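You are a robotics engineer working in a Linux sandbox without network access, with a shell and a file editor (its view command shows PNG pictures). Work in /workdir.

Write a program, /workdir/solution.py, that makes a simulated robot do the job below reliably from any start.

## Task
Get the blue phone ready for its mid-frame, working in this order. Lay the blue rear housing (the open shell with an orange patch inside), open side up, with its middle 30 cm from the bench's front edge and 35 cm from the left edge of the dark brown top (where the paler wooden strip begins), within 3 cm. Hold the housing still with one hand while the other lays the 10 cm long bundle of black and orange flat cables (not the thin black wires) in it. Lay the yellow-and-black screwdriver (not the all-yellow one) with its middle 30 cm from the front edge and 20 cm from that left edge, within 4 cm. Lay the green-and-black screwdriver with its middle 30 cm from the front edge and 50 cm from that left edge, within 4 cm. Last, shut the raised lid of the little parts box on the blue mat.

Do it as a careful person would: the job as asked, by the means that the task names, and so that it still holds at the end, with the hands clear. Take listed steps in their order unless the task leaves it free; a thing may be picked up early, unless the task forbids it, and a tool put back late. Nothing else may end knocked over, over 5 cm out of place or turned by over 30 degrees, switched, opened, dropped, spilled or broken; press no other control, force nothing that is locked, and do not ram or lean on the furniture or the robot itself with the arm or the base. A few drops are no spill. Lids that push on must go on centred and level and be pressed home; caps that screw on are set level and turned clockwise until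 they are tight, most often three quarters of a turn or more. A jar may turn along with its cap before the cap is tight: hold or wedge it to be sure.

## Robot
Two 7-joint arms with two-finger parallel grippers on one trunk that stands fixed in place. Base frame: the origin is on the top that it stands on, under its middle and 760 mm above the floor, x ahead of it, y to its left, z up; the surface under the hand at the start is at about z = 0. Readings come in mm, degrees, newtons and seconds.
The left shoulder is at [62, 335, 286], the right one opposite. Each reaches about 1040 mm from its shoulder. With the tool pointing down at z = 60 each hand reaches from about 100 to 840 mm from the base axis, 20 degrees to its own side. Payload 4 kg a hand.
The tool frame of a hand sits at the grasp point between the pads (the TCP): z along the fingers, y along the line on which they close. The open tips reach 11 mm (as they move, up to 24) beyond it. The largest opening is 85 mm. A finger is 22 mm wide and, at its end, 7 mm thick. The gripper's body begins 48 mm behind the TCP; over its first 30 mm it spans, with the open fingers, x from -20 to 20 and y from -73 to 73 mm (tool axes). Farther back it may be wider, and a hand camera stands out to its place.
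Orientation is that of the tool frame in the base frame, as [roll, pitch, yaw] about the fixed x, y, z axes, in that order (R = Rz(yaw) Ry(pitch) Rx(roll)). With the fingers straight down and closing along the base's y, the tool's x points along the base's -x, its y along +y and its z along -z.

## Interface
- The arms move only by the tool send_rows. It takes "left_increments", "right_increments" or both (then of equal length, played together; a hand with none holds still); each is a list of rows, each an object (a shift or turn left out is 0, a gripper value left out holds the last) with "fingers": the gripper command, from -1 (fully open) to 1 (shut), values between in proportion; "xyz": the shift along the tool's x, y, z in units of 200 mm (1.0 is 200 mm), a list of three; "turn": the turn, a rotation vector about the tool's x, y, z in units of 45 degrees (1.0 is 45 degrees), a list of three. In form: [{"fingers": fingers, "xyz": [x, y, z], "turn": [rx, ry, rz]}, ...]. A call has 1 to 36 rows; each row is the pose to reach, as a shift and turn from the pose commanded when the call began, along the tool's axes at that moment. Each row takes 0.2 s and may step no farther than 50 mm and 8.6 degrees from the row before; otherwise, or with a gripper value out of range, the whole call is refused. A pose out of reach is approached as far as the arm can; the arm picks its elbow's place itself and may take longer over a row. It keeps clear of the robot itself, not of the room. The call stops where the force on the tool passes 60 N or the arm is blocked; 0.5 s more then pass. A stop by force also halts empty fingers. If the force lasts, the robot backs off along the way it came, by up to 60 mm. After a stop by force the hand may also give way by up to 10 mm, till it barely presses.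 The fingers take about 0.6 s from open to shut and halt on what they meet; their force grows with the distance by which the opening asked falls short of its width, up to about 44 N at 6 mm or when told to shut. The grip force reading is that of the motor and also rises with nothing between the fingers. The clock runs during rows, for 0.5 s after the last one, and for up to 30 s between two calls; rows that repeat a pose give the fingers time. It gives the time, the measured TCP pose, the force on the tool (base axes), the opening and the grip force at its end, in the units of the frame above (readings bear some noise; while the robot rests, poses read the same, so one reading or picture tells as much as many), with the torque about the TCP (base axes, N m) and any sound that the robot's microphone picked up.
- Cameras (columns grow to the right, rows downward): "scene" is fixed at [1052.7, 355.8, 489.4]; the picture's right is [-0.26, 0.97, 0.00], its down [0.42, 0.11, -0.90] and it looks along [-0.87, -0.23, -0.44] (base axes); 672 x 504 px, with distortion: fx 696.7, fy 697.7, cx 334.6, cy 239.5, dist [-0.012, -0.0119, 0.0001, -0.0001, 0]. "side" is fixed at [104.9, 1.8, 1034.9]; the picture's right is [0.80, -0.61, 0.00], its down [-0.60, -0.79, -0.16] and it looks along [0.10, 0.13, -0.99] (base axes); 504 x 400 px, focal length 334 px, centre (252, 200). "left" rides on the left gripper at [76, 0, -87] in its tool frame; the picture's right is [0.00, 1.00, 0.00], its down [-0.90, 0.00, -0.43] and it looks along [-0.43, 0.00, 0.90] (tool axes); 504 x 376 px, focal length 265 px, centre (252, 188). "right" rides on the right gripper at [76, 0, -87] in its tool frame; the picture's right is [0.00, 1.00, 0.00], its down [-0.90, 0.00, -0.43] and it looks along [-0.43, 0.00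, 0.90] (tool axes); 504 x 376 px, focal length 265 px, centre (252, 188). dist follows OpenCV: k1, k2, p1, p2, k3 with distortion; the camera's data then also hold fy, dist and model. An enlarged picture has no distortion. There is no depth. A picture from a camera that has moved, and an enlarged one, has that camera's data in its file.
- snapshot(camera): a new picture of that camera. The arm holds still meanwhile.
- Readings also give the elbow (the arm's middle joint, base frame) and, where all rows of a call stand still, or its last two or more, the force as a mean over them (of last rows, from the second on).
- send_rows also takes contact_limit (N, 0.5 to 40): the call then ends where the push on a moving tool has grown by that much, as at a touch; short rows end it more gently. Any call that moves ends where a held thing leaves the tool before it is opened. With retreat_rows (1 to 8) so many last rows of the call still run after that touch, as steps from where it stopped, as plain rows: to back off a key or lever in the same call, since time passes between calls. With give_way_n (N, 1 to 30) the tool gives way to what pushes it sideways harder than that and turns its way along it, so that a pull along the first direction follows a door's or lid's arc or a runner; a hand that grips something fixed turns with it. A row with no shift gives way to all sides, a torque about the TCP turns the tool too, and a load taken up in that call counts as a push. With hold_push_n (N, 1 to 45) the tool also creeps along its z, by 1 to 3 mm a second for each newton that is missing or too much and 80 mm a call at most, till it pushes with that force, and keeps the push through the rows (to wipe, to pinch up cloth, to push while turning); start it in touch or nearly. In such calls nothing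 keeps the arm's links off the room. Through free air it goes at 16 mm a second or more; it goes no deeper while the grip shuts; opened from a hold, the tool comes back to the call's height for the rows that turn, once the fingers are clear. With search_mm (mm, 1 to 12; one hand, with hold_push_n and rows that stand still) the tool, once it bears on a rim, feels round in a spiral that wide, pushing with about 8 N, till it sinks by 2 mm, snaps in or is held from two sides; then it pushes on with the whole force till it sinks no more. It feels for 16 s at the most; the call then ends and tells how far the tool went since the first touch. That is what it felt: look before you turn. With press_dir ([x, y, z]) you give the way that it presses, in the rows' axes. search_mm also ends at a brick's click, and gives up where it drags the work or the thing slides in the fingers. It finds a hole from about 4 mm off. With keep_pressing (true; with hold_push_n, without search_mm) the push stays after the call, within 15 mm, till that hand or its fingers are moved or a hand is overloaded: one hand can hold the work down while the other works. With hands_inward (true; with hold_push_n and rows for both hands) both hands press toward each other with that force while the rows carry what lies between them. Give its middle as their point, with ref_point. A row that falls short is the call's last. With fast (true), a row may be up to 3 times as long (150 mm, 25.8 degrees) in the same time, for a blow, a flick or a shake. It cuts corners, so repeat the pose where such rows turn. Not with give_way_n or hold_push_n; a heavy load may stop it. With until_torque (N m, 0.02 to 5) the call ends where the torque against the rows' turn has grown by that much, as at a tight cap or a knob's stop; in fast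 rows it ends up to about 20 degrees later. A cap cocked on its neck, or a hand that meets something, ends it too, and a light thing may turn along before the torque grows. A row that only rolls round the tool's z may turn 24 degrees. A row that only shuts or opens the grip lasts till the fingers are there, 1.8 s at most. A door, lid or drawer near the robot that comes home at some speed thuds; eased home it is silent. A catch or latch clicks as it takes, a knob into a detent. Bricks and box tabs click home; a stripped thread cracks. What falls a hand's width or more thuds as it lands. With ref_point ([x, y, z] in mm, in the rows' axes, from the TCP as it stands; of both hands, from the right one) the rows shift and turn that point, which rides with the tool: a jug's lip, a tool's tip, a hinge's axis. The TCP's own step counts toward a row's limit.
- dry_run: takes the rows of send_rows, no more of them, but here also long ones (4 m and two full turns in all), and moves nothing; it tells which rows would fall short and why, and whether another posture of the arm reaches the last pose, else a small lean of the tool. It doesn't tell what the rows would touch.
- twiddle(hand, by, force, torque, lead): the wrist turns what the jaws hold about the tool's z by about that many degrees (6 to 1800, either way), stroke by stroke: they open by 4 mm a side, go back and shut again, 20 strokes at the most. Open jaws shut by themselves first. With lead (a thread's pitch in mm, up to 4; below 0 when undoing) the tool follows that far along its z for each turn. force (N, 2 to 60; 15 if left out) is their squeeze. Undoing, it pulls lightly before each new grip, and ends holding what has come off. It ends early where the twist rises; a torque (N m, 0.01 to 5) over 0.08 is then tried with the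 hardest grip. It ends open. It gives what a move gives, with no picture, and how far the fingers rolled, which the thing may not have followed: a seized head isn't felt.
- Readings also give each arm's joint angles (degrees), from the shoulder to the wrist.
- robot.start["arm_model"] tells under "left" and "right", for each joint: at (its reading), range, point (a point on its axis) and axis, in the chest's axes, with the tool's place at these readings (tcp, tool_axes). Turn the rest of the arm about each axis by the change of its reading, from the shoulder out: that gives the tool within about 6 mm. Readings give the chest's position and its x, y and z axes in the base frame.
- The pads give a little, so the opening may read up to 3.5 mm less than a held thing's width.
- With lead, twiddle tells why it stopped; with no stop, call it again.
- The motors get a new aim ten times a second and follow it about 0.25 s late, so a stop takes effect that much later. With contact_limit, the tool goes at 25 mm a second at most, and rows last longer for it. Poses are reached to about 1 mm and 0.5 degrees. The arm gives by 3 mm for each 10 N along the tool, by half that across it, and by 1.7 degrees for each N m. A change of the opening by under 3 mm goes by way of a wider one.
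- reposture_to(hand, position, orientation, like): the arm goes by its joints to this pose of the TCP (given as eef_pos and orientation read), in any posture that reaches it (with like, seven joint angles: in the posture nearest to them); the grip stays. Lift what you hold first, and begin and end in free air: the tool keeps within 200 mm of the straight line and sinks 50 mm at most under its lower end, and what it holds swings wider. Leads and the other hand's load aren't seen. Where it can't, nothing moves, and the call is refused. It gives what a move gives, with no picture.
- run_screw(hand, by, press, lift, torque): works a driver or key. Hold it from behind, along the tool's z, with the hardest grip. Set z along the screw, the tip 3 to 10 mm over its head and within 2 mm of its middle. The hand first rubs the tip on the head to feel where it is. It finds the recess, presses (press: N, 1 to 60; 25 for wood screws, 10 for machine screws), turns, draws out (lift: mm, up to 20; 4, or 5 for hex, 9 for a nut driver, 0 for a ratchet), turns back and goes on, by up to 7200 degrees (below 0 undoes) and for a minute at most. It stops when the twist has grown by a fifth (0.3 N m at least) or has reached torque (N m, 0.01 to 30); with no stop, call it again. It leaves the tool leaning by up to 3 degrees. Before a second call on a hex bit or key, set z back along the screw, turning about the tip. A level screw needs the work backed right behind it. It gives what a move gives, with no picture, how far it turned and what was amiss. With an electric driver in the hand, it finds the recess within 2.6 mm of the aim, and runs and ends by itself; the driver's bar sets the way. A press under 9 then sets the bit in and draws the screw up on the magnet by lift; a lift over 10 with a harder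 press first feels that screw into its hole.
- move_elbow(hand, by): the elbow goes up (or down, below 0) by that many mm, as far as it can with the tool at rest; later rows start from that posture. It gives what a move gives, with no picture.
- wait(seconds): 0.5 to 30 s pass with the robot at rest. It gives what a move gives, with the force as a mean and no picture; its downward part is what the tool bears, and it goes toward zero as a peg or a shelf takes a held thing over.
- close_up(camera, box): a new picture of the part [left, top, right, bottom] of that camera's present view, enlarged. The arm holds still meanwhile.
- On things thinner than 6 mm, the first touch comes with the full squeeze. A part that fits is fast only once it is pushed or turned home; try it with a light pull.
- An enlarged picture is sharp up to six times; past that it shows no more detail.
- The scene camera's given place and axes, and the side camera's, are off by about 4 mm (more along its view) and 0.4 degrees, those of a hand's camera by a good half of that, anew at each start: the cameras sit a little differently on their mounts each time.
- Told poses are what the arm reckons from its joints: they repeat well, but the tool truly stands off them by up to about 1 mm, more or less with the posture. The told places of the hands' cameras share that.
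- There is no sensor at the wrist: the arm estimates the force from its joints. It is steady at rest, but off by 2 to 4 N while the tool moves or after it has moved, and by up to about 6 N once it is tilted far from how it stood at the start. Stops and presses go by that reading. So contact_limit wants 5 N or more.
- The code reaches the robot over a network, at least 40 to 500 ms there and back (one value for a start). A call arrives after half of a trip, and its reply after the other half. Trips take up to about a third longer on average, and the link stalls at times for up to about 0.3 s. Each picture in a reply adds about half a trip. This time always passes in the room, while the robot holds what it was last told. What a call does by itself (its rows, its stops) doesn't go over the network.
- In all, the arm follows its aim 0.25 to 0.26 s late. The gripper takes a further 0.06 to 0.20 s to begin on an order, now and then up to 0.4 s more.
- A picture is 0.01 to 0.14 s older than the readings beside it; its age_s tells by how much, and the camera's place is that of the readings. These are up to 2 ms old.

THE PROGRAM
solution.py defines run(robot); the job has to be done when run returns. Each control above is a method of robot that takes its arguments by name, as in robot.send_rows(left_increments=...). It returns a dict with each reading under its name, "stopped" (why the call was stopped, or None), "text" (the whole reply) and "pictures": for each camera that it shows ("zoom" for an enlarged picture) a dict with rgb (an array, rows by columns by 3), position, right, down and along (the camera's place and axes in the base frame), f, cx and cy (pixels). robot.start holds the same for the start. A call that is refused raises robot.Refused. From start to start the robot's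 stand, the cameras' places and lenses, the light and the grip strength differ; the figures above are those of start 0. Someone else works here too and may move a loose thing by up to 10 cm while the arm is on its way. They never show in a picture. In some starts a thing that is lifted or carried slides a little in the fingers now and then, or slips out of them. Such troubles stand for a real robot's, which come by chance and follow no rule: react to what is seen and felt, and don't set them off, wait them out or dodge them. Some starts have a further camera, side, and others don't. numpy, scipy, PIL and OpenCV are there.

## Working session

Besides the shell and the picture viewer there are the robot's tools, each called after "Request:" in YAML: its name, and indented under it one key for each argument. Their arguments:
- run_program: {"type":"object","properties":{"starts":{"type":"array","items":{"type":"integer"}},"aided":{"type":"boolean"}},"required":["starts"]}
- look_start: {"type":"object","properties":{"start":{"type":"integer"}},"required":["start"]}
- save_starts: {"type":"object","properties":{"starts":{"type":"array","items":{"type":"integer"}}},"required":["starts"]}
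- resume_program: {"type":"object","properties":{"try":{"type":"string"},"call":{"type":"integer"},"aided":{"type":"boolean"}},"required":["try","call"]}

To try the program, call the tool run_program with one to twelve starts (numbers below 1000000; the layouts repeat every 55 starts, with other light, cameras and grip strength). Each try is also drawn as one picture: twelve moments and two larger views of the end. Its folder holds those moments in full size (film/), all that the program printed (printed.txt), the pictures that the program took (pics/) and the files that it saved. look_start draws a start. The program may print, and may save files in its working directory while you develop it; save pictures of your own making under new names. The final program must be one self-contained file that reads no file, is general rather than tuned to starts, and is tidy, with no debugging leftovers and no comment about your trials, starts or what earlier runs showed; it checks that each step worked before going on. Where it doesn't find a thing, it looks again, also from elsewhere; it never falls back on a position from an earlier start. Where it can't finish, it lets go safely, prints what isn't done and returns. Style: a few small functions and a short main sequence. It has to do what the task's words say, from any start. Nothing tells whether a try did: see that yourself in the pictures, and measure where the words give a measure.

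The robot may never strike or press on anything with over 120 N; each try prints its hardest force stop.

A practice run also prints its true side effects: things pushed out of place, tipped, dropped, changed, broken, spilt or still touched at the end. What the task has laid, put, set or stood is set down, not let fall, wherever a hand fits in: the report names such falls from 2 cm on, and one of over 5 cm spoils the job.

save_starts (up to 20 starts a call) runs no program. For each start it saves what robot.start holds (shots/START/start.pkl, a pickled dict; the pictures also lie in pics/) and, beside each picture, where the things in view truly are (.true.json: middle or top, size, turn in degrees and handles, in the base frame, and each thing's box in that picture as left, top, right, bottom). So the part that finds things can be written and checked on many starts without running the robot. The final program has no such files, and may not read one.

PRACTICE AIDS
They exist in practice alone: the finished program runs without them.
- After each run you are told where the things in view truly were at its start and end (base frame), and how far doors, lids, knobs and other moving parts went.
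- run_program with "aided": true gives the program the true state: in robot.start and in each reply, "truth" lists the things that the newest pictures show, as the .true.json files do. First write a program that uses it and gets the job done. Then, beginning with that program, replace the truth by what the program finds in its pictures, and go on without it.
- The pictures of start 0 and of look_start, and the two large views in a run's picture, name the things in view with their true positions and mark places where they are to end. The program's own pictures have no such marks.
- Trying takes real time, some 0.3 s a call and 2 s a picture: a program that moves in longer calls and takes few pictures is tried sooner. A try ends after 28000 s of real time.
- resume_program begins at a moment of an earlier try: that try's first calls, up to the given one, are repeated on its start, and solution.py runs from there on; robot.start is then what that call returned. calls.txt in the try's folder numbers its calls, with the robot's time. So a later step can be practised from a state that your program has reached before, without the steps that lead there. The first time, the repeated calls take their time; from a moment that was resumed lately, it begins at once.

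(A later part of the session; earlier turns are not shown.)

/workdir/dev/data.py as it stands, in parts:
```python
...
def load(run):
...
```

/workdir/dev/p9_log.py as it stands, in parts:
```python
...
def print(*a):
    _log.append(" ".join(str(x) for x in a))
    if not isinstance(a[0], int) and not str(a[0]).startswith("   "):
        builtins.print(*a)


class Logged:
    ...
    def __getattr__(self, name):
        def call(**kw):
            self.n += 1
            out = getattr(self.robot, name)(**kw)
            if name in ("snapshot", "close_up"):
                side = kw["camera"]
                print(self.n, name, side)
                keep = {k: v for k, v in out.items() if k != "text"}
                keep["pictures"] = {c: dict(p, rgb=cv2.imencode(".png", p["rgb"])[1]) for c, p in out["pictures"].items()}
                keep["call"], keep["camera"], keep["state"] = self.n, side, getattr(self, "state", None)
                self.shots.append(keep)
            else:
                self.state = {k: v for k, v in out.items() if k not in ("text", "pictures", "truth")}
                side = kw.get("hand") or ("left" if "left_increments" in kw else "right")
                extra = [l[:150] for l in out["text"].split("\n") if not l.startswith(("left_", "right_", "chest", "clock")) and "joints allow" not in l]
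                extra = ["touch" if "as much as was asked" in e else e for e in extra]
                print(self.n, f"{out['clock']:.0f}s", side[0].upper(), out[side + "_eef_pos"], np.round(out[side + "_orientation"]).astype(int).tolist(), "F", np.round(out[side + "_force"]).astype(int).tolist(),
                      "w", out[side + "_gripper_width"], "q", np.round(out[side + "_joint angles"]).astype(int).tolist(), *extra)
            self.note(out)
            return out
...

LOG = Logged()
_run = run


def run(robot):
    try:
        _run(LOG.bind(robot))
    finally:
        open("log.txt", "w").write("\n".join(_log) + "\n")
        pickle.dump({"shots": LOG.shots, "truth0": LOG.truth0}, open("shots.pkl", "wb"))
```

View /workdir/v/a.png

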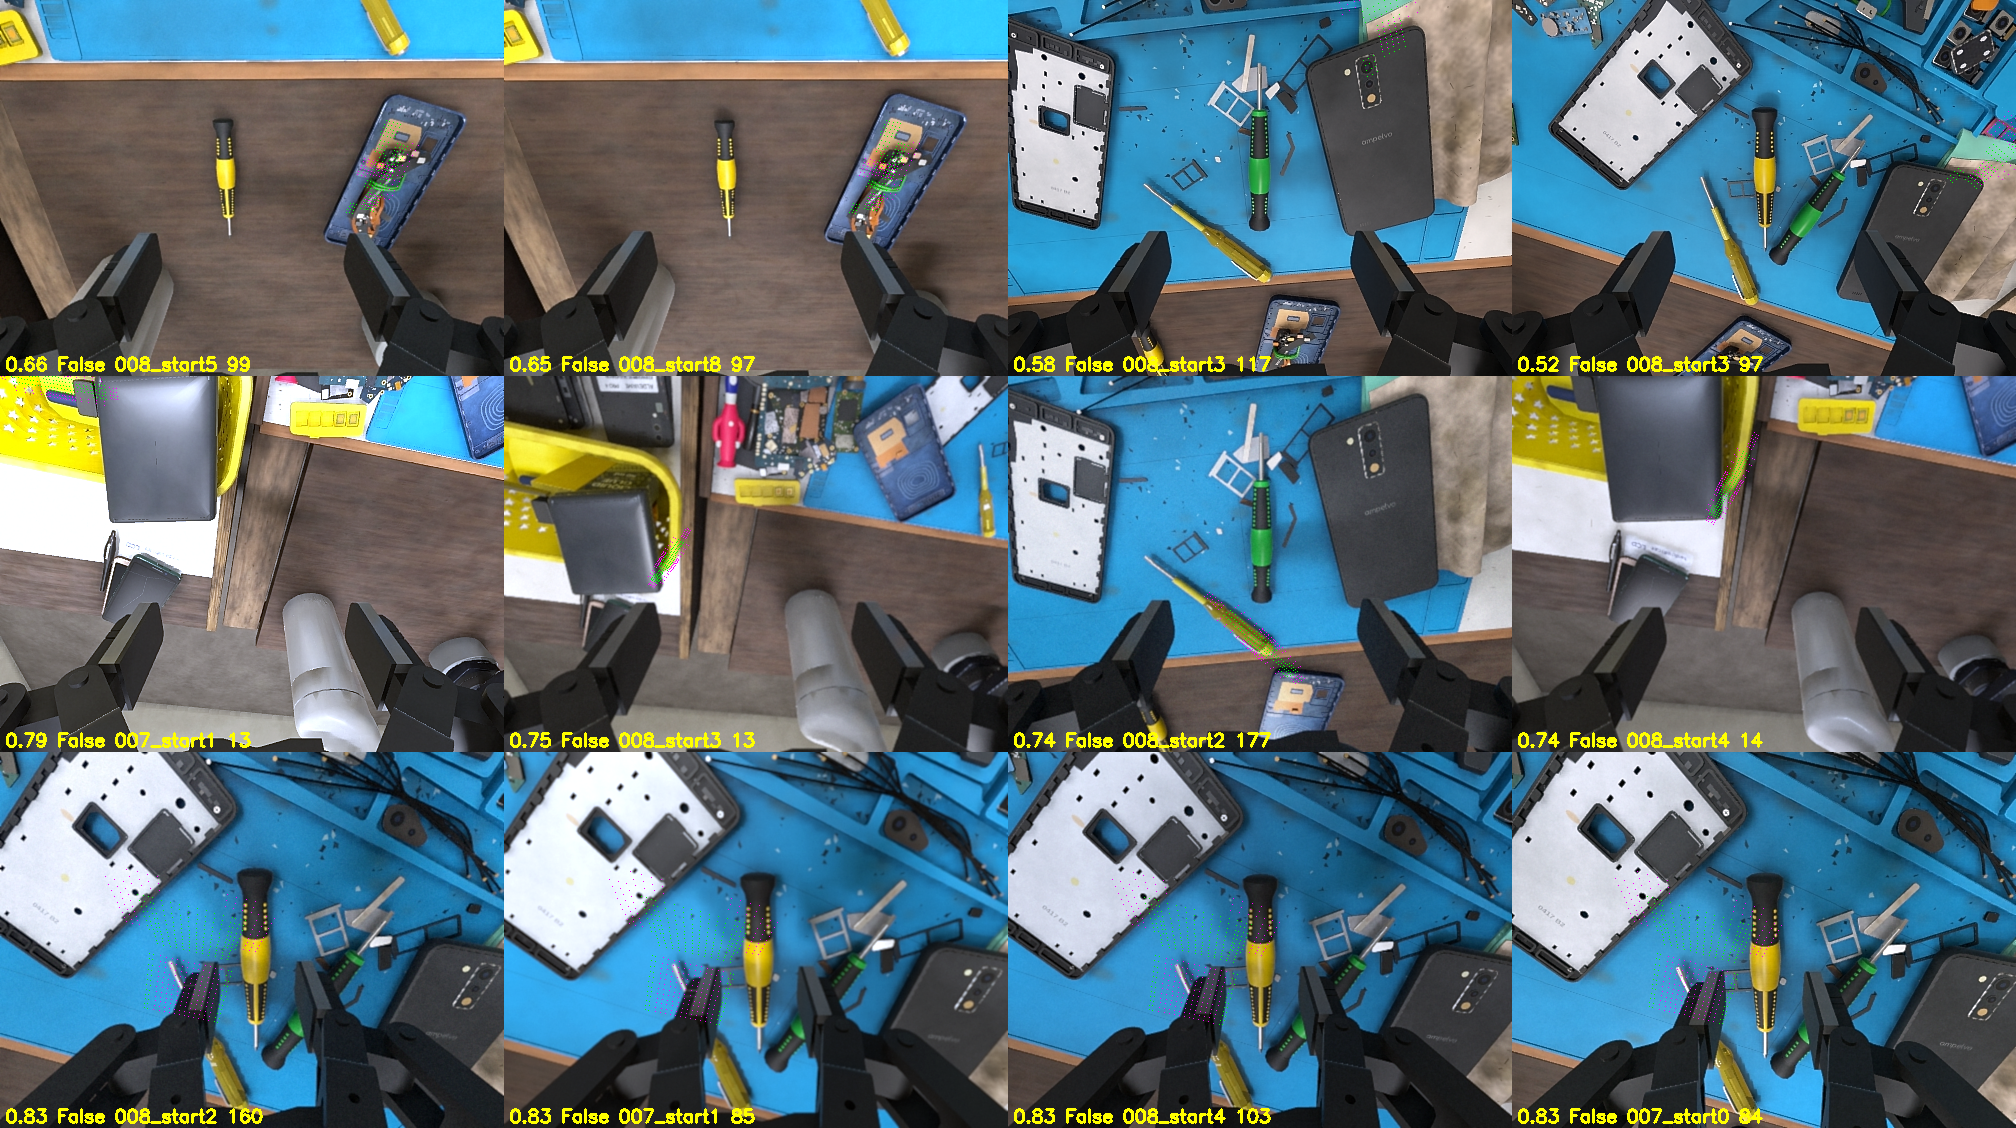

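```bash
cd /workdir && cat > dev/p1_head.py <<'E'
"""Gets the blue phone ready for its mid-frame, with two arms and their hand cameras.

Lengths are in mm and angles in degrees, in the robot's base frame. A thing's pose is (x, y, z, yaw).
A hand's heading is the direction in which its camera stands out from the fingers; its lean is the
horizontal vector that tells which way, and by how many degrees, the wrist leans from upright.
"""
from dataclasses import dataclass
from itertools import product
from operator import itemgetter

import cv2
import numpy as np
from scipy.spatial.transform import Rotation

UP = np.array([0.0, 0.0, 1.0])
UPRIGHT = np.zeros(3)


class Upset(Exception):
    """A step did not go as meant and has to be begun again."""


def wrap(angle):
    return (angle + 180.0) % 360.0 - 180.0


def unit(angle):
    return np.array([np.cos(np.radians(angle)), np.sin(np.radians(angle)), 0.0])


def bearing(vector):
    return np.degrees(np.arctan2(vector[1], vector[0]))


def flat(vector):
    return np.array([vector[0], vector[1], 0.0])


def distance(a, b):
    return np.hypot(a[0] - b[0], a[1] - b[1])


E
cat > dev/p2_see.py <<'E'
# ---------------------------------------------------------------- pictures

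def ramp(value, zero, one):
    return np.clip((value - zero) / (one - zero), 0, 1)


def colour_maps(rgb):
    """How well each pixel of a white-balanced picture fits each colour, from 0 to 1."""
    hue, sat, val = cv2.split(cv2.cvtColor(rgb, cv2.COLOR_RGB2HSV))
    chroma = sat * val

    def tint(low, high, least):
        return ramp(hue, low - 3, low + 3) * ramp(hue, high + 3, high - 3) * ramp(chroma, 0.7 * least, 1.3 * least)

    maps = {"mat": tint(182, 211, 0.14) * ramp(sat, 0.3, 0.5), "navy": tint(211, 240, 0.06) * ramp(sat, 0.1, 0.2),
            "wood": tint(5, 40, 0.045), "tan": tint(20, 66, 0.1) * ramp(val, 0.4, 0.55),
            "orange": tint(15, 42, 0.18), "yellow": tint(43, 70, 0.2), "green": tint(95, 165, 0.14)}
    maps["black"] = ramp(val, 0.8, 0.5) * ramp(chroma, 0.16, 0.08) * (1 - maps["wood"])
    maps["handle"] = np.minimum(1, maps["black"] + maps["yellow"] + maps["green"])
    maps["flex"] = np.minimum(1, maps["black"] + maps["orange"] + maps["green"])
    maps["bare"] = maps["mat"] + maps["wood"]
    return {name: cv2.GaussianBlur(layer, (0, 0), 0.8) for name, layer in maps.items()}


def sample(picture, points, layer):
    """The layer's values where rows of points show in the picture, and whether they are in sight."""
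    rays = (points - picture["position"]) @ np.transpose([picture["right"], picture["down"], picture["along"]])
    scale = picture["f"] / np.maximum(rays[..., 2], 1)
    col = np.float32(picture["cx"] - 0.5 + scale * rays[..., 0])
    row = np.float32(picture["cy"] - 0.5 + scale * rays[..., 1])
    return [cv2.remap(image, col, row, cv2.INTER_LINEAR) for image in (layer, picture["clear"])]


def patch(colour, weight, along, across, slope=0.0):
    """A rectangle on a thing that has the colour or, with a negative weight, lacks it."""
    x, y = np.meshgrid(*(np.linspace(a, b, int(np.clip(abs(b - a) / 3 + 1, 2, 12))) for a, b in (along, across)))
    return colour, weight, np.stack([x, y, slope * x], -1).reshape(-1, 3)


def both_sides(colour, weight, along, across, slope=0.0):
    return [patch(colour, weight, along, side * np.array(across), slope) for side in (1, -1)]


def place_points(poses, points):
    """Where points of a thing lie for each of its poses."""
    x, y, z, yaw = np.atleast_2d(poses).T[..., None]
    cos, sin = np.cos(np.radians(yaw)), np.sin(np.radians(yaw))
    along, across, up = np.transpose(points)
    return np.stack([x + cos * along - sin * across, y + sin * along + cos * across, z + up], -1)


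def fit(picture, pattern, poses):
    """How well the picture shows the pattern at each pose, from 0 to 1; no patch can make up for another."""
    logs = []
    for colour, weight, points in pattern:
        value, seen = sample(picture, place_points(poses, points), picture["colours"][colour])
        share = (seen * value + (1 - seen) * 0.25).mean(1)
        logs.append(np.log(0.03 + 0.97 * share if weight > 0 else 1 - 0.8 * share))
    return np.exp(np.average(logs, 0, [abs(weight) for _, weight, _ in pattern]))


def refine(picture, pattern, pose):
    moves = np.array(list(product((0, -1, 1), (0, -1, 1), (0,), (0, -1, 1))))
    for step in (4, 4, 3, 2, 2, 1, 1, 0.5, 0.5):
        scores = fit(picture, pattern, pose + step * moves)
        pose = pose + step * moves[scores.argmax()]
    return scores.max(), pose


def match(picture, thing):
    """Tries the thing's pattern at every yaw wherever its first colour shows; returns the best fit and its pose."""
    colour, _, points = thing.pattern[0]
    key = points.mean(0, keepdims=True)
    x, y = np.mgrid[-400:400:4, -400:400:4] + picture["position"][:2, None, None]
    spots = np.stack([x, y, np.full_like(x, thing.level + key[0, 2])], -1)
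    spots = spots[np.multiply(*sample(picture, spots, picture["colours"][colour])) > 0.5]
    spots = spots[::1 + len(spots) * len(thing.yaws) // 30000]
    if len(spots) == 0:
        return 0.0, None
    poses = np.concatenate([np.c_[spots - place_points([0, 0, 0, yaw], key)[0], np.full(len(spots), yaw)]
                            for yaw in thing.yaws])
    scores, found = fit(picture, thing.pattern, poses), []
    for _ in range(5):
        pose = poses[scores.argmax()]
        found.append(refine(picture, thing.pattern, pose))
        scores[distance(poses.T, pose) + np.abs(wrap(poses[:, 3] - pose[3])) < 30] = 0
    return max(found, key=itemgetter(0))


def find_edge(picture, layer, centre, normals, half_length):
    """The line within 130 mm of centre across which the layer rises most: the rise, a point on it and its normal."""
    offsets, reach = np.arange(-180, 181)[:, None, None], np.arange(-50, 51)
    kernel = np.sign(reach) * (52 - np.abs(reach))
    found = []
    for normal in normals:
        line = centre + np.arange(-half_length, half_length, 2)[:, None] * unit(normal + 90)
        value, seen = sample(picture, line + offsets * unit(normal), layer)
        profile = (value * seen).sum(1) / (seen.sum(1) + 1e-6)
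        in_sight = np.correlate(seen.mean(1) < 0.3, np.ones(len(reach))) == 0
        rises = in_sight * np.correlate(profile, kernel) / kernel.clip(0).sum()
        found.append((rises.max(), centre + (rises.argmax() - 130) * unit(normal), normal))
    return max(found, key=itemgetter(0))
E
cat > dev/p2_things.py <<'E'


# ---------------------------------------------------------------- the things

@dataclass(eq=False)
class Thing:
    name: str
    pattern: list                   # its look from above, with x along its length
    level: float                    # the height at which that pattern lies
    sure: float                     # a fit that nothing else on a bench reaches
    yaws: range = range(0, 360, 10)
    opening: float = 85.0           # of the fingers, to take it
    width: tuple = ()               # the least and most that they read when they hold it
    grips: tuple = ()               # the places along it where they can take it, the best first
    side: float = 0.0               # how far to its left those places lie
    gap: float = 1.0                # the room to leave under the fingertips
    pose: np.ndarray = None         # where it was last seen or let go
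    misses: int = 0                 # grips on it that have failed in a row


def housing():
    pattern = [patch("tan", 1.5, (30, 54), (-5, 22)), patch("tan", 0.5, (15, 28), (-1, 24)),
               *both_sides("navy", 2, (-62, 62), (30, 36.5)), *both_sides("navy", -2, (-62, 62), (38.5, 44)),
               patch("navy", 1, (-75, -66), (-24, 24)), patch("navy", -1, (-86, -78), (-24, 24)),
               patch("navy", 1, (60, 75), (-24, 24)), patch("navy", -1, (78, 86), (-24, 24))]
    return Thing("housing", pattern, level=10, sure=0.68, width=(70, 79), grips=(-32, -16, 0, 16, 32))


def cables():
    pattern = [patch("green", 2, (6.5, 12.5), (-4, 15)),
               patch("green", -1, (-12, 0), (-4, 15)), patch("green", -1, (19, 31), (2, 15)),
               patch("orange", 1, (-31, -21), (-8, -1)), patch("orange", 1, (-20, -5), (-3, 2)),
               patch("black", 1, (-32, 2), (7, 16)), patch("black", 1, (17, 35), (2, 15)),
               patch("flex", 0.5, (32, 42), (-10, -4)), patch("flex", 0.5, (-48, -36), (-11, 2)),
               patch("flex", -1, (-35, 20), (20, 25)), patch("flex", -1, (-13, 3), (-15, -7))]
    return Thing("cable bundle", pattern, level=12, sure=0.74, opening=44, width=(12, 36), grips=(0, 8, -8), side=7)


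def screwdriver(colour, back):
    """back is how far the handle's black cap ends behind the middle."""
    cap, neck, sleeve, nose, shaft = np.array([(2, 15), (17, 31), (35, 64), (68, 96), (103, 120)]) - back
    pattern = [patch(colour, 3, sleeve, (-6.5, 6.5)), *both_sides(colour, -1, sleeve, (9.5, 12.5)),
               patch("black", 2, cap, (-6, 6)), patch("black", 1, neck, (-3, 3)),
               patch("handle", 1, nose, (-4, 4)), *both_sides("handle", -1, (cap[0], nose[1]), (9, 12)),
               patch("handle", -1, (-back - 10, -back - 3), (-5, 5)), patch(colour, -1, shaft, (-3, 3))]
    return Thing(colour + "-and-black screwdriver", pattern, level=10, sure=0.83,
                 opening=38, width=(13, 20), grips=(-14, -22, -6), gap=2.5)


def raised_lid():
    """Its pose is the middle of its hinge; it slopes up and away from the box."""
    pattern = [patch("mat", 2, (4, 39), (-19, 19), 0.78), *both_sides("mat", 0.5, (16, 39), (17, 21), 0.78),
               *both_sides("mat", -1, (18, 44), (25, 31), 0.78), *both_sides("mat", -0.5, (44, 50), (12, 22), 0.78),
               patch("mat", -2, (-44, -5), (-17, 17)), *both_sides("mat", 0.25, (-44, -5), (21, 23))]
    return Thing("raised lid", pattern, level=12, sure=0.9, yaws=range(-20, 21, 10))


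SHUT_LID = [patch("mat", 1, (-44, -5), (-17, 17)), patch("mat", -1, (18, 39), (-19, 19), 0.78)]
CABLE_ENDS = [(-52, -8, 0), (-35, 17, 0), (40, 18, 0), (50, -18, 0)]


E
cat > dev/p3_hand.py <<'E'
# ---------------------------------------------------------------- the hands

WRIST = 310.0                   # from the grasp point back to the wrist
REACH = (270.0, 705.0)          # comfortable distances from shoulder to wrist
BERTH = 122.0                   # kept between the gripper's axis and the robot's posts
TRAVEL = 110.0                  # an empty hand at this height clears all that lies on the mat


def attitude(heading, lean):
    tilt = Rotation.from_rotvec(np.cross(UP, lean), degrees=True)
    return tilt * Rotation.from_euler("xz", [180, heading], degrees=True)


def backward(lean):
    """The direction from the fingertips to the wrist."""
    cos, sin, _ = unit(np.linalg.norm(lean))
    return sin * unit(bearing(lean)) + cos * UP


def tip_reach(opening):
    """How far the fingertips stand out beyond the grasp point."""
    return 24.0 - 13.0 * (np.clip(opening, 0, 85) / 85.0) ** 2.6


class Hand:
    def __init__(self, robot, side):
        self.robot, self.side = robot, side
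        shoulders = {arm: np.add(robot.start["arm_model"][arm]["point"][1], robot.start["chest position"])
                     for arm in ("left", "right")}
        self.shoulder, self.posts = shoulders[side], [*shoulders.values(), np.zeros(3)]
        self.fingers, self.load = -1.0, None
        self.gains, self.camera_error = np.ones(3), 0.0
        self.read(robot.start)

    def read(self, reply):
        self.pos = np.array(reply[self.side + "_eef_pos"], float)
        self.rot = Rotation.from_euler("xyz", reply[self.side + "_orientation"], degrees=True)
        self.opening = reply[self.side + "_gripper_width"]
        back = -self.rot.apply(UP)
        self.lean = unit(bearing(back)) * np.degrees(np.arccos(min(1.0, back[2])))
        heading = bearing((attitude(0, UPRIGHT) * attitude(0, self.lean).inv() * self.rot).apply([1, 0, 0]))
        roll = reply[self.side + "_joint angles"][6] * (-1 if self.side == "left" else 1)
        unwound = bearing(self.wrist(self.pos, self.lean)) + roll
        self.heading = unwound + wrap(heading - unwound)

    def wrist(self, pos, lean):
        """The wrist's place as seen from the shoulder."""
        return pos + WRIST * backward(lean) - self.shoulder

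    def eased(self, pos, lean):
        """The lean nearest to the given one that keeps the wrist within reach and the gripper off the posts."""
        outward = unit(bearing(self.wrist(pos, lean)))
        for _ in range(80):
            reach, body = np.linalg.norm(self.wrist(pos, lean)), pos + 100 * backward(lean)
            urges = [unit(bearing(body - post)) for post in self.posts if distance(body, post) < BERTH]
            if not REACH[0] <= reach <= REACH[1]:
                urges.append(outward * np.sign(REACH[0] - reach))
            if not urges:
                break
            lean = lean + 0.5 * sum(urges)
        return lean

    def strain(self, pos, heading, lean):
        """How awkward a pose is for the arm."""
        eased = self.eased(pos, lean)
        roll = abs(wrap(heading - bearing(self.wrist(pos, eased))))
        camera = pos + attitude(heading, eased).apply([90, 0, -90])
        crowding = sum(max(0, BERTH - distance(camera, post)) for post in self.posts)
        return 4 * np.linalg.norm(eased - lean) + np.linalg.norm(lean) + crowding + max(0, roll - 130) + 0.02 * roll

    def follow(self, poses, **options):
        """Goes through (position, rotation) pairs; tells whether a touch ended the way."""
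        for first in range(0, len(poses), 30):
            back = self.rot.inv()
            rows = [{"fingers": self.fingers,
                     "xyz": (back.apply(pos - self.pos) / 200).tolist(),
                     "turn": ((back * rot).as_rotvec(degrees=True) / 45).tolist()}
                    for pos, rot in poses[first:first + 30]]
            try:
                reply = self.robot.send_rows(**{self.side + "_increments": rows}, **options)
            except self.robot.Refused as refusal:
                raise Upset(refusal) from None
            self.read(reply)
            if reply["stopped"] and "as much as was asked" in reply["stopped"]:
                return True
            if reply["stopped"]:
                raise Upset(reply["stopped"])
        return False

    def move(self, pos, heading, lean=UPRIGHT):
        """Goes straight through free air, rolling the way round that the last joint allows."""
        pos = np.array(pos, float)
        ahead = bearing(self.wrist(pos, self.eased(pos, lean)))
        start, end = np.r_[self.pos, self.lean, self.heading], np.r_[pos, lean, ahead + wrap(heading - ahead)]
        way = np.linspace(start, end, 40)
        way[1:, 3:6] = [self.eased(state[:3], state[3:6]) for state in way[1:]]
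        steps = np.diff(way, axis=0)
        turns = np.linalg.norm(steps[:, 3:6], axis=1) + np.abs(steps[:, 6])
        rows = np.r_[0, np.cumsum(np.maximum(np.linalg.norm(steps[:, :3], axis=1) / 30, turns / 5))]
        marks = np.append(np.linspace(0, rows[-1], int(rows[-1]) + 2)[1:], rows[-1])
        states = np.transpose([np.interp(marks, rows, column) for column in way.T])
        poses = [(state[:3], attitude(state[6], state[3:6])) for state in states]
        self.follow(poses)
        if np.linalg.norm(self.pos - pos) > 6 or (self.rot.inv() * poses[-1][1]).magnitude() > 0.07:
            raise Upset(f"the {self.side} hand can't reach {pos.round()}")

    def slide(self, pos, step=20.0, **options):
        """Goes straight to pos without turning."""
        count = int(np.linalg.norm(pos - self.pos) / step) + 1
        return self.follow([(at, self.rot) for at in np.linspace(self.pos, pos, count + 1)[1:]], **options)

    def rise(self, height):
        if self.pos[2] < height - 3:
            self.slide(flat(self.pos) + height * UP)

    def tip_height(self):
        cos, sin, _ = unit(np.linalg.norm(self.lean))
        return self.pos[2] - tip_reach(self.opening) * cos - 11 * sin

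    def touch_down(self, place):
        """Sinks over place until the fingers or their load bear on something; a high touch has to be felt twice."""
        for _ in range(3):
            start = self.tip_height()
            heights = np.r_[np.arange(start, 20, -4), np.arange(min(start, 20), -12, -1.5)]
            poses = [(flat(place) + (self.pos[2] - start + height) * UP, self.rot) for height in heights]
            if not self.follow(poses, contact_limit=6):
                raise Upset(f"the {self.side} hand felt nothing under it")
            if self.tip_height() < 12 or self.tip_height() > start - 2:
                break

    def jaws(self, opening):
        fingers = float(np.clip(1 - opening / 42.5, -1, 1))
        if fingers != self.fingers or abs(opening - self.opening) > 3:
            self.fingers = fingers
            self.follow([(self.pos, self.rot)] * 4)

    def park(self):
        self.rise(TRAVEL)
        home = [380, 530, 300] if self.side == "left" else [300, -170, 300]
        if np.linalg.norm(self.pos - home) > 5:
            self.move(home, 30)

    def look(self):
        """A white-balanced picture with its colour maps and the part of it that the fingers leave clear."""
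        picture = dict(self.robot.snapshot(camera=self.side)["pictures"][self.side])
        picture["rgb"] = np.float32(np.minimum(picture["rgb"] * self.gains / 255, 1))
        picture["position"] = picture["position"] - self.rot.apply([0, self.camera_error, 0])
        row, col = np.indices(picture["rgb"].shape[:2])
        between = np.abs(col - picture["cx"]) < picture["f"] * (self.opening / 2 - 1) / 125
        picture["clear"] = np.float32((row < 205) | (between & (row < 340)))
        picture["colours"] = colour_maps(picture["rgb"])
        return picture

    def view(self, pos, heading=0.0, lean=UPRIGHT):
        self.rise(TRAVEL)
        self.move(pos, heading, lean)
        self.jaws(85)
        return self.look()

    def calibrate(self):
        """Takes the camera's white from the shut fingers' grey pads, and its sideways error from their seam."""
        self.jaws(0)
        picture = self.look()
        strip, off = picture["rgb"][226:250].mean(0), np.abs(np.arange(-20, 21))
        pads, seam, sides = (off >= 4) & (off <= 9), off <= 1, (off >= 15) & (off <= 18)
        kernel = 2 * pads / pads.sum() - seam / seam.sum() - sides / sides.sum()
        first = int(picture["cx"]) - 20
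        col = first + np.correlate(strip.mean(1), kernel, "same")[first:first + 41].argmax()
        grey = strip[col - 20:col + 21][pads].mean(0)
        self.gains, self.camera_error = grey.max() / grey, (col + 0.5 - picture["cx"]) * 115 / picture["f"]


E
cat > dev/p4_job.py <<'E'
# ---------------------------------------------------------------- finding

VIEWS = [(x, y, 230) for y in (190, -10, 330) for x in (420, 520, 610, 330, 250, 190)]
DOUBT = 0.1                     # a fit may be this much poorer where the thing is expected, or fits nowhere better
GROOVE = 5.0                    # between the brown top and the paler strip


def find_bench(left, right):
    """Finds the top's front and left edges; returns the place at given distances from the two."""
    for shift in (0, 40, -30):
        picture = right.view([150 + shift, -140, 330], 0, 25 * unit(0))
        red, green, _ = np.log(cv2.split(picture["rgb"] + 0.03))
        redder, front, inward = find_edge(picture, red - green, np.array([-120, -150, 0]), np.arange(-8, 8.1, 0.5), 80)
        near_left = front + 350 * unit(inward) + (440 - front[1]) * unit(inward + 90)
        picture = left.view([300 + shift, 470, 270], 10, 10 * unit(10))
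        paler, strip, _ = find_edge(picture, picture["colours"]["wood"] * picture["rgb"][..., 1], near_left, [inward + 90], 55)
        if redder > 0.04 and paler > 0.05:
            return lambda depth, across: strip + (depth - 350) * unit(inward) - (across + GROOVE) * unit(inward + 90)
    raise Upset("can't see the edges of the bench")


def spot(picture, thing):
    """Tells whether the picture shows the thing, and notes where."""
    score, pose = match(picture, thing)
    seen = score > thing.sure or (score > thing.sure - DOUBT and distance(pose, thing.pose) < 25)
    if seen:
        thing.pose = pose
    return seen


def find(hand, thing):
    """Looks for the thing where it last was, then all over the bench."""
    last = [] if thing.pose is None else [flat(thing.pose) + [dx, 0, 170] for dx in (20, 70)]
    found = []
    for place in last + VIEWS:
        if np.linalg.norm(hand.eased(np.array(place), UPRIGHT)) < 28:
            found.append(match(hand.view(place), thing))
            if found[-1][0] > thing.sure:
                break
    score, pose = max(found, key=itemgetter(0))
    if score < thing.sure - DOUBT:
        raise Upset(f"can't see the {thing.name}")
    thing.pose = pose


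# ---------------------------------------------------------------- picking and laying

def grip_point(thing, along):
    return flat(place_points(thing.pose, [(along, thing.side, 0)])[0, 0])


def best_way(hand, thing, along):
    """The strain, heading and pitch of the hand's easiest way to take the thing."""
    pos, yaw = grip_point(thing, along) + 25 * UP, thing.pose[3]
    return min((hand.strain(pos, heading, pitch * unit(heading)), heading, pitch)
               for heading, pitch in product((yaw, yaw + 180), (0, 8, -8, 16, -16, 24, -24)))


def choose_grip(picture, hand, thing):
    """The place along the thing with the barest room for the fingers; after a miss, the next best."""
    def cost(along):
        across = thing.opening / 2 + np.array([-3, 9])
        prints = [patch("bare", 1, (along - 12, along + 12), thing.side + side * across) for side in (1, -1)]
        return 0.03 * thing.grips.index(along) + best_way(hand, thing, along)[0] / 200 - fit(picture, prints, thing.pose)[0]

    return sorted(thing.grips, key=cost)[thing.misses % len(thing.grips)]


def line_up(hand, thing):
    """Brings the open fingers just over the thing, looking again until it stays put."""
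    along, height = thing.grips[0], TRAVEL
    for _ in range(8):
        _, heading, pitch = best_way(hand, thing, along)
        hand.rise(height)
        hand.move(grip_point(thing, along) + height * UP, heading, pitch * unit(heading))
        hand.jaws(85 if height == TRAVEL else thing.opening)
        picture, before = hand.look(), thing.pose
        if not spot(picture, thing):
            find(hand, thing)
            height = TRAVEL
            continue
        shift, turn = distance(thing.pose, before), abs(wrap(thing.pose[3] - before[3]))
        if height < TRAVEL and shift < 6 and turn < 5:
            return grip_point(thing, along), pitch
        if max(shift, turn) > 25:
            height = TRAVEL
        elif height == TRAVEL:
            along, height = choose_grip(picture, hand, thing), tip_reach(thing.opening) + 38
    raise Upset(f"can't line up with the {thing.name}")


def check_grip(hand):
    if not hand.load.width[0] <= hand.opening <= hand.load.width[1]:
        raise Upset(f"the fingers don't hold the {hand.load.name}")


def close_on(hand, thing, place):
    """Feels for what the thing lies on, shuts the fingers just above that and checks their width."""
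    thing.misses += 1
    hand.touch_down(place)
    growth = (tip_reach(np.mean(thing.width)) - tip_reach(hand.opening)) * backward(hand.lean)[2]
    hand.slide(place + (hand.pos[2] + growth + thing.gap) * UP)
    hand.load = thing
    hand.jaws(0)
    check_grip(hand)


def pick(hand, thing):
    """Lifts the thing; returns the grasp point as seen from its middle, along and across the hand, and the pitch."""
    place, pitch = line_up(hand, thing)
    close_on(hand, thing, place)
    hand.slide(hand.pos + 36 * UP, step=10)
    check_grip(hand)
    thing.misses = 0
    offset = place - flat(thing.pose)
    return offset @ unit(hand.heading), offset @ unit(hand.heading + 90), pitch


def release(hand):
    thing = hand.load
    thing.pose = np.append(hand.pos, thing.pose[3])
    hand.jaws(max(thing.opening, hand.opening + 4))
    hand.load = None
    hand.rise(TRAVEL)


def put(hand, goal, heading, grip):
    """Carries the load low to goal, sets it down and lets go."""
    along, across, pitch = grip
    place, thing = goal + along * unit(heading) + across * unit(heading + 90), hand.load
    hand.move(place + hand.pos[2] * UP, heading, pitch * unit(heading))
    check_grip(hand)
    hand.touch_down(place)
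    release(hand)
    thing.pose[:2] = goal[:2]


def fetch(hand, other, thing, free_place):
    """Finds and lifts the thing; where the hand can't get at it well, the other hand first brings it to a free place."""
    other.park()
    find(hand, thing)
    strain, others = (min(best_way(arm, thing, along)[0] for along in thing.grips) for arm in (hand, other))
    if strain > max(40, others):
        hand.park()
        put(other, free_place, 0.0, pick(other, thing))
        other.park()
        find(hand, thing)
    return pick(hand, thing)


def let_go(hand):
    """Sets down whatever the hand still holds, where it is, and draws back."""
    for _ in range(3):
        try:
            hand.read(hand.robot.wait(seconds=1))
            if hand.load is not None:
                if hand.opening > 5:
                    hand.touch_down(hand.pos)
                release(hand)
            hand.park()
            return
        except Upset as trouble:
            print("While drawing back:", trouble)


# ---------------------------------------------------------------- the job

HOUSING_YAW = -15.0             # leaves room for both hands at the housing


def hold(right, shell):
    """Grips the housing by its far end, leaning well away from it; returns the direction of that end."""
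    right.move(flat(shell.pose) + 200 * unit(HOUSING_YAW) + [0, -100, 200], HOUSING_YAW + 160, 30 * unit(HOUSING_YAW))
    right.jaws(85)
    for height in (90, 45):
        before, axis = shell.pose, unit(HOUSING_YAW + skew(shell))
        right.move(flat(before) + 70 * axis + height * UP, bearing(-axis), 45 * axis)
        if not spot(right.look(), shell) or distance(shell.pose, before) > 12:
            raise Upset("the housing is not where it was")
    close_on(right, shell, flat(shell.pose) + 70 * axis)
    shell.misses = 0
    return axis


def lay_inside(left, right, bundle, shell, free_place):
    """The left hand brings the bundle round from the left and lays it in the housing while the right holds that."""
    grip = fetch(left, right, bundle, free_place)
    height = left.pos[2] * UP
    left.move(flat(shell.pose) + 230 * unit(HOUSING_YAW + 55) + height, HOUSING_YAW + 250, grip[2] * unit(HOUSING_YAW + 250))
    axis = hold(right, shell)
    middle, aside = flat(shell.pose) - 8 * axis, np.cross(UP, axis)
    left.move(middle + 100 * aside + height, bearing(-axis) + 20)
    put(left, middle, bearing(-axis), grip)
    left.move(middle + 100 * aside + 200 * UP, bearing(-axis) + 40)
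    left.park()
    centre = shell.pose
    release(right)
    shell.pose = centre


def pusher(hinge, angle):
    """Where the shut, upright fingers stand when they have pushed the lid to this angle."""
    cos, sin, _ = unit(angle)
    out, up = (-57 * cos, 57 * sin - 12) if angle > 90 else (-45 * cos, 45 * sin + 2 * cos)
    return hinge[:3] + (out + 11 + 2 * sin) * unit(hinge[3]) + (up + tip_reach(0)) * UP


def shut(left, right, lid):
    """Pushes the lid over from behind with shut fingers, presses it home and checks by touch and sight."""
    right.park()
    if lid.pose is None:
        find(left, lid)
    above = flat(lid.pose) + 140 * UP
    spot(left.view(above), lid)
    behind = pusher(lid.pose, 142) + 16 * unit(lid.pose[3])
    left.jaws(0)
    left.move(behind + 50 * UP, lid.pose[3])
    arc = [(pusher(lid.pose, angle), left.rot) for angle in range(142, 8, -4)]
    if left.slide(behind, contact_limit=8) or left.follow(arc, contact_limit=12):
        raise Upset("something is in the lid's way")
    left.touch_down(left.pos)
    left.follow([(left.pos, left.rot)] * 10, hold_push_n=16)
    if left.tip_height() > lid.level + 4 or fit(left.view(above), SHUT_LID, lid.pose)[0] < 0.8:
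        raise Upset("the lid is not shut")
    left.park()


def skew(shell):
    """How far the housing's length is turned from the way it is meant to lie."""
    return wrap(2 * (shell.pose[3] - HOUSING_YAW)) / 2


def lies_inside(bundle, shell):
    ends = place_points(bundle.pose, CABLE_ENDS)[0] - shell.pose[:3]
    return np.abs(ends @ unit(shell.pose[3])).max() < 76 and np.abs(ends @ unit(shell.pose[3] + 90)).max() < 36


@dataclass(eq=False)
class Step:
    words: str
    act: callable
    thing: Thing = None             # what to look at afterwards,
    holds: callable = None          # and whether it then lies right
    done: bool = False
    tries: int = 0


def plan(left, right, place):
    shell, bundle, lid = housing(), cables(), raised_lid()
    yellow, green = screwdriver("yellow", 61), screwdriver("green", 67)
    free_place = place(325, 500)

    def laying(thing, goal, heading, within, also=lambda: True):
        return Step(f"lay the {thing.name}", lambda: put(right, goal, heading, fetch(right, left, thing, free_place)),
                    thing, lambda: distance(thing.pose, goal) < within and also())

    return [laying(shell, place(300, 350), HOUSING_YAW, 18, lambda: abs(skew(shell)) < 20),
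            Step("lay the cable bundle in the housing", lambda: lay_inside(left, right, bundle, shell, free_place),
                 bundle, lambda: lies_inside(bundle, shell)),
            laying(yellow, place(305, 205), -15.0, 22),
            laying(green, place(300, 500), 15.0, 25),
            Step("shut the lid", lambda: shut(left, right, lid))]


def review(right, steps, middle):
    """Looks at all that has been laid, from elsewhere too if need be, and reopens the steps that don't hold."""
    unseen = laid = [step for step in steps if step.done and step.thing]
    for offset in ([30, 0, 200], [60, -70, 160], [60, 70, 160]):
        if unseen:
            picture = right.view(middle + offset)
            unseen = [step for step in unseen if not spot(picture, step.thing)]
    for step in laid:
        step.done = step not in unseen and step.holds()


def work(left, right, steps, middle):
    """Always takes up the first step that isn't done, until none is left or one has failed too often."""
    for _ in range(30):
        try:
            review(right, steps, middle)
            step = next((step for step in steps if not step.done), None)
            if step is None or step.tries == 6:
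                return
            step.tries += 1
            step.act()
            step.done = True
        except Upset as trouble:
            print("Trouble:", trouble)
            let_go(left)
            let_go(right)


def run(robot):
    left, right = Hand(robot, "left"), Hand(robot, "right")
    try:
        for hand in (left, right):
            hand.rise(270)
            hand.park()
            hand.calibrate()
        place = find_bench(left, right)
    except Upset as trouble:
        print("Nothing is done:", trouble)
        return
    steps = plan(left, right, place)
    work(left, right, steps, place(300, 350))
    let_go(left)
    let_go(right)
    undone = [step.words for step in steps if not step.done]
    print("Not done: " + "; ".join(undone) if undone else "The job is done.")
E
python3 - <<'E'
s=open('/workdir/dev/p9_log.py').read()
s=s.replace('''LOG = Logged()
''','''LOG = Logged()
_match = match
TRUE = {"housing": "blue rear housing", "cable bundle": "flex cable bundle", "yellow-and-black screwdriver": "yellow precision screwdriver",
        "green-and-black screwdriver": "green precision screwdriver", "raised lid": "left mat lid"}


def match(picture, thing):
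    score, pose = _match(picture, thing)
    t = [t for t in LOG.truth or [] if t["name"] == TRUE[thing.name]]
    err = ""
    if t and pose is not None:
        t = t[0]
        q = np.array([t["pivot"][0], t["centre"][1], 12, 0] if "pivot" in t else t["centre"] + [t["yaw"]], float)
        d = (pose - q)[:3]
        err = f"err {d @ unit(q[3]):.1f} {d @ unit(q[3] + 90):.1f} {wrap(pose[3] - q[3]):.1f}"
    print("      match", thing.name[:7], f"{score:.2f}", "LOW" * int(score < thing.sure), None if pose is None else pose[[0, 1, 3]].round(), err)
    return score, pose
''')
s=s.replace('''side = kw.get("hand") or ("left" if "left_increments" in kw else "right")''','''side = kw.get("hand") or ("left" if "left_increments" in kw else "right")''')
open('/workdir/dev/p9_log.py','w').write(s)
E
cat > dev/build.sh <<'E'
cd /workdir
cat dev/p1_head.py dev/p2_see.py dev/p2_things.py dev/p3_hand.py dev/p4_job.py > dev/final.py
if [ "$1" = log ]; then cat dev/final.py dev/p9_log.py > solution.py; else cp dev/final.py solution.py; fi
python3 -m py_compile solution.py && wc -l solution.py
E
sh dev/build.sh log
```

```text
771 solution.py
```

Request:
run_program:
  starts: [3,4,6]
  aided: true

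```text
start 3: the program ran to its end; ended at 702 s after 306 calls; force stops 0; side effects: none; picture: runs/011_start3/film.png
truly, at the start (base frame, mm): blue rear housing middle [326.0, 290.0, 10.0], turned 48.0 degrees; repair bench top [194.0, -183.0, 0.0], turned -90.0 degrees; flex cable bundle middle [518.0, 222.0, 12.0], turned 93.0 degrees; yellow precision screwdriver middle [371.0, 165.0, 10.0], turned -156.0 degrees; green precision screwdriver middle [375.0, 121.0, 10.0], turned -6.0 degrees; left mat lid middle [569.0, 85.0, 29.0], turned to 142.0 degrees (shut 0.0, open 142.0); small shield can middle [501.0, 499.0, 28.0], turned -24.0 degrees; rusty vibration motor middle [496.0, 484.0, 30.0], turned -163.0 degrees; small shield can middle [489.0, 496.0, 28.0], turned -48.0 degrees; earpiece speaker middle [517.0, 468.0, 33.0], turned -19.0 degrees; earpiece speaker middle [515.0, 470.0, 29.0], turned -29.0 degrees; small shield can middle [499.0, 473.0, 28.0], turned -78.0 degrees; round speaker magnet middle [502.0, 485.0, 14.0], turned -88.0 degrees; white phone frame middle [526.0, 617.0, 21.0], turned 15.0 degrees; solder wire spool middle [525.0, 430.0, 14.0], turned -138.0 degrees; teal phone body middle [517.0, 687.0, 39.0], turned 5.0 degrees
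truly, at the end (base frame, mm): blue rear housing middle [133.0, 108.0, 4.0], turned 165.0 degrees; repair bench top [194.0, -183.0, 0.0], turned -90.0 degrees; flex cable bundle middle [308.0, 261.0, 9.0], turned -128.0 degrees; yellow precision screwdriver middle [371.0, 165.0, 10.0], turned -156.0 degrees; green precision screwdriver middle [375.0, 121.0, 10.0], turned -6.0 degrees; left mat lid middle [569.0, 85.0, 29.0], turned to 142.0 degrees (shut 0.0, open 142.0); alcohol spray bottle trigger middle [510.0, -214.0, 180.0], turned to -0.0 degrees (shut 0.0, open 20.0); black wallet middle [222.0, 605.0, 122.0], turned -86.0 degrees; dark rubber block middle [253.0, 652.0, 119.0], turned -89.0 degrees; glue carton middle [256.0, 605.0, 67.0], turned -88.0 degrees; opened black phone middle [368.0, 607.0, 26.0], turned 8.0 degrees; long tweezers middle [274.0, 732.0, 116.0], turned -94.0 degrees; swab carton middle [259.0, 647.0, 67.0], turned -95.0 degrees; black back cover middle [372.0, 603.0, 20.0], turned 3.0 degrees; pink and blue toothbrush middle [365.0, 508.0, 13.0], turned 3.0 degrees; yellow basket middle [252.0, 657.0, 65.0], turned -92.0 degrees
truly, parts that move: left mat lid turns from 0 (shut) to 142 (open) degrees: 142 at the start, 142 to 142 on the way, 142 at the end; alcohol spray bottle trigger turns from 0 (shut) to 20 (open) degrees: -0 at the start, -0 to -0 on the way, -0 at the end; hot plate power button slides from 0 (shut) to 2 (open) mm: -0 at the start, -0 to -0 on the way, -0 at the end
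Trouble: the fingers don't hold the housing
Trouble: the fingers don't hold the housing
Trouble: stopped in row 4 (right hand): the held thing left the tool; the commanded pose is now the measured one
Trouble: the housing is not where it was
Trouble: the housing is not where it was
Trouble: the housing is not where it was
Not done: lay the cable bundle in the housing; lay the yellow-and-black screwdriver; lay the green-and-black screwdriver; shut the lid

start 4: the program ran to its end; ended at 711 s after 321 calls; force stops 0; side effects: none; picture: runs/011_start4/film.png
truly, at the start (base frame, mm): blue rear housing middle [426.0, 240.0, 10.0], turned 48.0 degrees; repair bench top [294.0, -233.0, 0.0], turned -90.0 degrees; flex cable bundle middle [618.0, 172.0, 12.0], turned 93.0 degrees; yellow precision screwdriver middle [471.0, 115.0, 10.0], turned -156.0 degrees; green precision screwdriver middle [475.0, 71.0, 10.0], turned -6.0 degrees; left mat lid middle [669.0, 35.0, 29.0], turned to 142.0 degrees (shut 0.0, open 142.0); beige rag middle [498.0, -76.0, 10.0], its own corners [[413.0, -41.0, 3.0], [449.0, -153.0, 2.0], [574.0, -105.0, 6.0], [552.0, -3.0, 8.0]], 73% lying open; teal main board middle [462.0, 390.0, 12.0], turned 0.0 degrees; dark grey phone middle [470.0, -16.0, 9.0], turned 13.0 degrees; magnifying glass middle [471.0, 428.0, 6.0], turned 177.0 degrees; copper-shielded board middle [457.0, 368.0, 6.0], turned 10.0 degrees; flux syringe middle [529.0, 341.0, 12.0], turned -88.0 degrees; green circuit board middle [443.0, 390.0, 6.0], turned 20.0 degrees; brown wick carton middle [535.0, 387.0, 7.0], turned 14.0 degrees; pink and blue toothbrush middle [465.0, 457.0, 13.0], turned 2.0 degrees; black backing sheet middle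 [504.0, 412.0, 1.0], turned 6.0 degrees
truly, at the end (base frame, mm): blue rear housing middle [225.0, 64.0, 4.0], turned 157.0 degrees; repair bench top [294.0, -233.0, 0.0], turned -90.0 degrees; flex cable bundle middle [221.0, 67.0, 9.0], turned -32.0 degrees; yellow precision screwdriver middle [248.0, 205.0, 8.0], turned 166.0 degrees; green precision screwdriver middle [240.0, -92.0, 8.0], turned 15.0 degrees; left mat lid middle [619.0, 35.0, 12.0], turned to -0.0 degrees (shut 0.0, open 142.0); black wallet middle [322.0, 555.0, 122.0], turned -86.0 degrees; dark rubber block middle [353.0, 602.0, 119.0], turned -89.0 degrees; long tweezers middle [374.0, 682.0, 116.0], turned -94.0 degrees; glue carton middle [356.0, 555.0, 67.0], turned -88.0 degrees; swab carton middle [359.0, 597.0, 67.0], turned -95.0 degrees; yellow basket middle [352.0, 607.0, 65.0], turned -92.0 degrees; amber tape roll middle [328.0, 556.0, 48.0], turned -90.0 degrees; opened black phone middle [468.0, 557.0, 26.0], turned 8.0 degrees; black back cover middle [472.0, 553.0, 20.0], turned 3.0 degrees; blue pry tool middle [334.0, 631.0, 27.0], turned -92.0 degrees
truly, parts that move: left mat lid turns from 0 (shut) to 142 (open) degrees: 142 at the start, -0.1 to 142 on the way, -0 at the end; alcohol spray bottle trigger turns from 0 (shut) to 20 (open) degrees: -0 at the start, -0 to -0 on the way, -0 at the end; middle mat lid turns from 0 (shut) to 142 (open) degrees: -0 at the start, -0 to -0 on the way, -0 at the end
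Trouble: the fingers don't hold the housing
Trouble: stopped in row 6 (right hand): the held thing left the tool; the commanded pose is now the measured one
Trouble: the fingers don't hold the cable bundle
Trouble: the fingers don't hold the green-and-black screwdriver
The job is done.

start 6: the program ran to its end; ended at 395 s after 186 calls; force stops 0; side effects: none; picture: runs/011_start6/film.png
truly, at the start (base frame, mm): blue rear housing middle [326.0, 290.0, 10.0], turned 48.0 degrees; repair bench top [194.0, -183.0, 0.0], turned -90.0 degrees; flex cable bundle middle [518.0, 222.0, 12.0], turned 93.0 degrees; yellow precision screwdriver middle [371.0, 165.0, 10.0], turned -156.0 degrees; green precision screwdriver middle [375.0, 121.0, 10.0], turned -6.0 degrees; left mat lid middle [569.0, 85.0, 29.0], turned to 142.0 degrees (shut 0.0, open 142.0); alcohol spray bottle trigger middle [510.0, -214.0, 180.0], turned to -0.0 degrees (shut 0.0, open 20.0); right mat lid middle [519.0, -6.0, 12.0], turned to -0.0 degrees (shut 0.0, open 142.0); beige rag middle [398.0, -26.0, 10.0], its own corners [[313.0, 9.0, 3.0], [349.0, -103.0, 2.0], [474.0, -55.0, 6.0], [452.0, 47.0, 8.0]], 73% lying open; green lens cloth middle [449.0, 14.0, 4.0], its own corners [[420.0, 47.0, 3.0], [428.0, -22.0, 4.0], [430.0, -27.0, 5.0], [419.0, 42.0, 4.0]], 56% lying open; pink SIM tray middle [482.0, 21.0, 3.0], turned -95.0 degrees; middle mat lid middle [519.0, 39.0, 12.0], turned to -0.0 degrees (shut 0.0, open 142.0); dark grey phone middle [370.0, 34.0, 9.0], turned 13.0 degrees; small rubber boot middle [456.0, 71.0, 3.0], turned 93.0 degrees; red camera cover middle [471.0, -150.0, 1.0], turned -90.0 degrees; large camera module middle [505.0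, 74.0, 4.0], turned -95.0 degrees
truly, at the end (base frame, mm): blue rear housing middle [137.0, 105.0, 4.0], turned 165.0 degrees; repair bench top [194.0, -183.0, 0.0], turned -90.0 degrees; flex cable bundle middle [122.0, 101.0, 9.0], turned -7.0 degrees; yellow precision screwdriver middle [145.0, 250.0, 8.0], turned 165.0 degrees; green precision screwdriver middle [142.0, -45.0, 8.0], turned 15.0 degrees; left mat lid middle [519.0, 85.0, 12.0], turned to -0.0 degrees (shut 0.0, open 142.0); alcohol spray bottle trigger middle [510.0, -214.0, 180.0], turned to -0.0 degrees (shut 0.0, open 20.0); black wallet middle [222.0, 605.0, 122.0], turned -86.0 degrees; dark rubber block middle [253.0, 652.0, 119.0], turned -89.0 degrees; glue carton middle [256.0, 605.0, 67.0], turned -88.0 degrees; opened black phone middle [368.0, 607.0, 26.0], turned 8.0 degrees; long tweezers middle [274.0, 732.0, 116.0], turned -94.0 degrees; pink and blue toothbrush middle [365.0, 508.0, 13.0], turned 3.0 degrees; small shield can middle [489.0, 496.0, 28.0], turned -48.0 degrees; yellow basket middle [252.0, 657.0, 65.0], turned -92.0 degrees; small shield can middle [501.0, 499.0, 28.0], turned -24.0 degrees
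truly, parts that move: left mat lid turns from 0 (shut) to 142 (open) degrees: 142 at the start, -0.1 to 142 on the way, -0 at the end; alcohol spray bottle trigger turns from 0 (shut) to 20 (open) degrees: -0 at the start, -0 to -0 on the way, -0 at the end; right mat lid turns from 0 (shut) to 142 (open) degrees: -0 at the start, -0 to -0 on the way, -0 at the end; middle mat lid turns from 0 (shut) to 142 (open) degrees: -0 at the start, -0 to -0 on the way, -0 at the end
Trouble: stopped in row 4 (right hand): the held thing left the tool; the commanded pose is now the measured one
The job is done.
```

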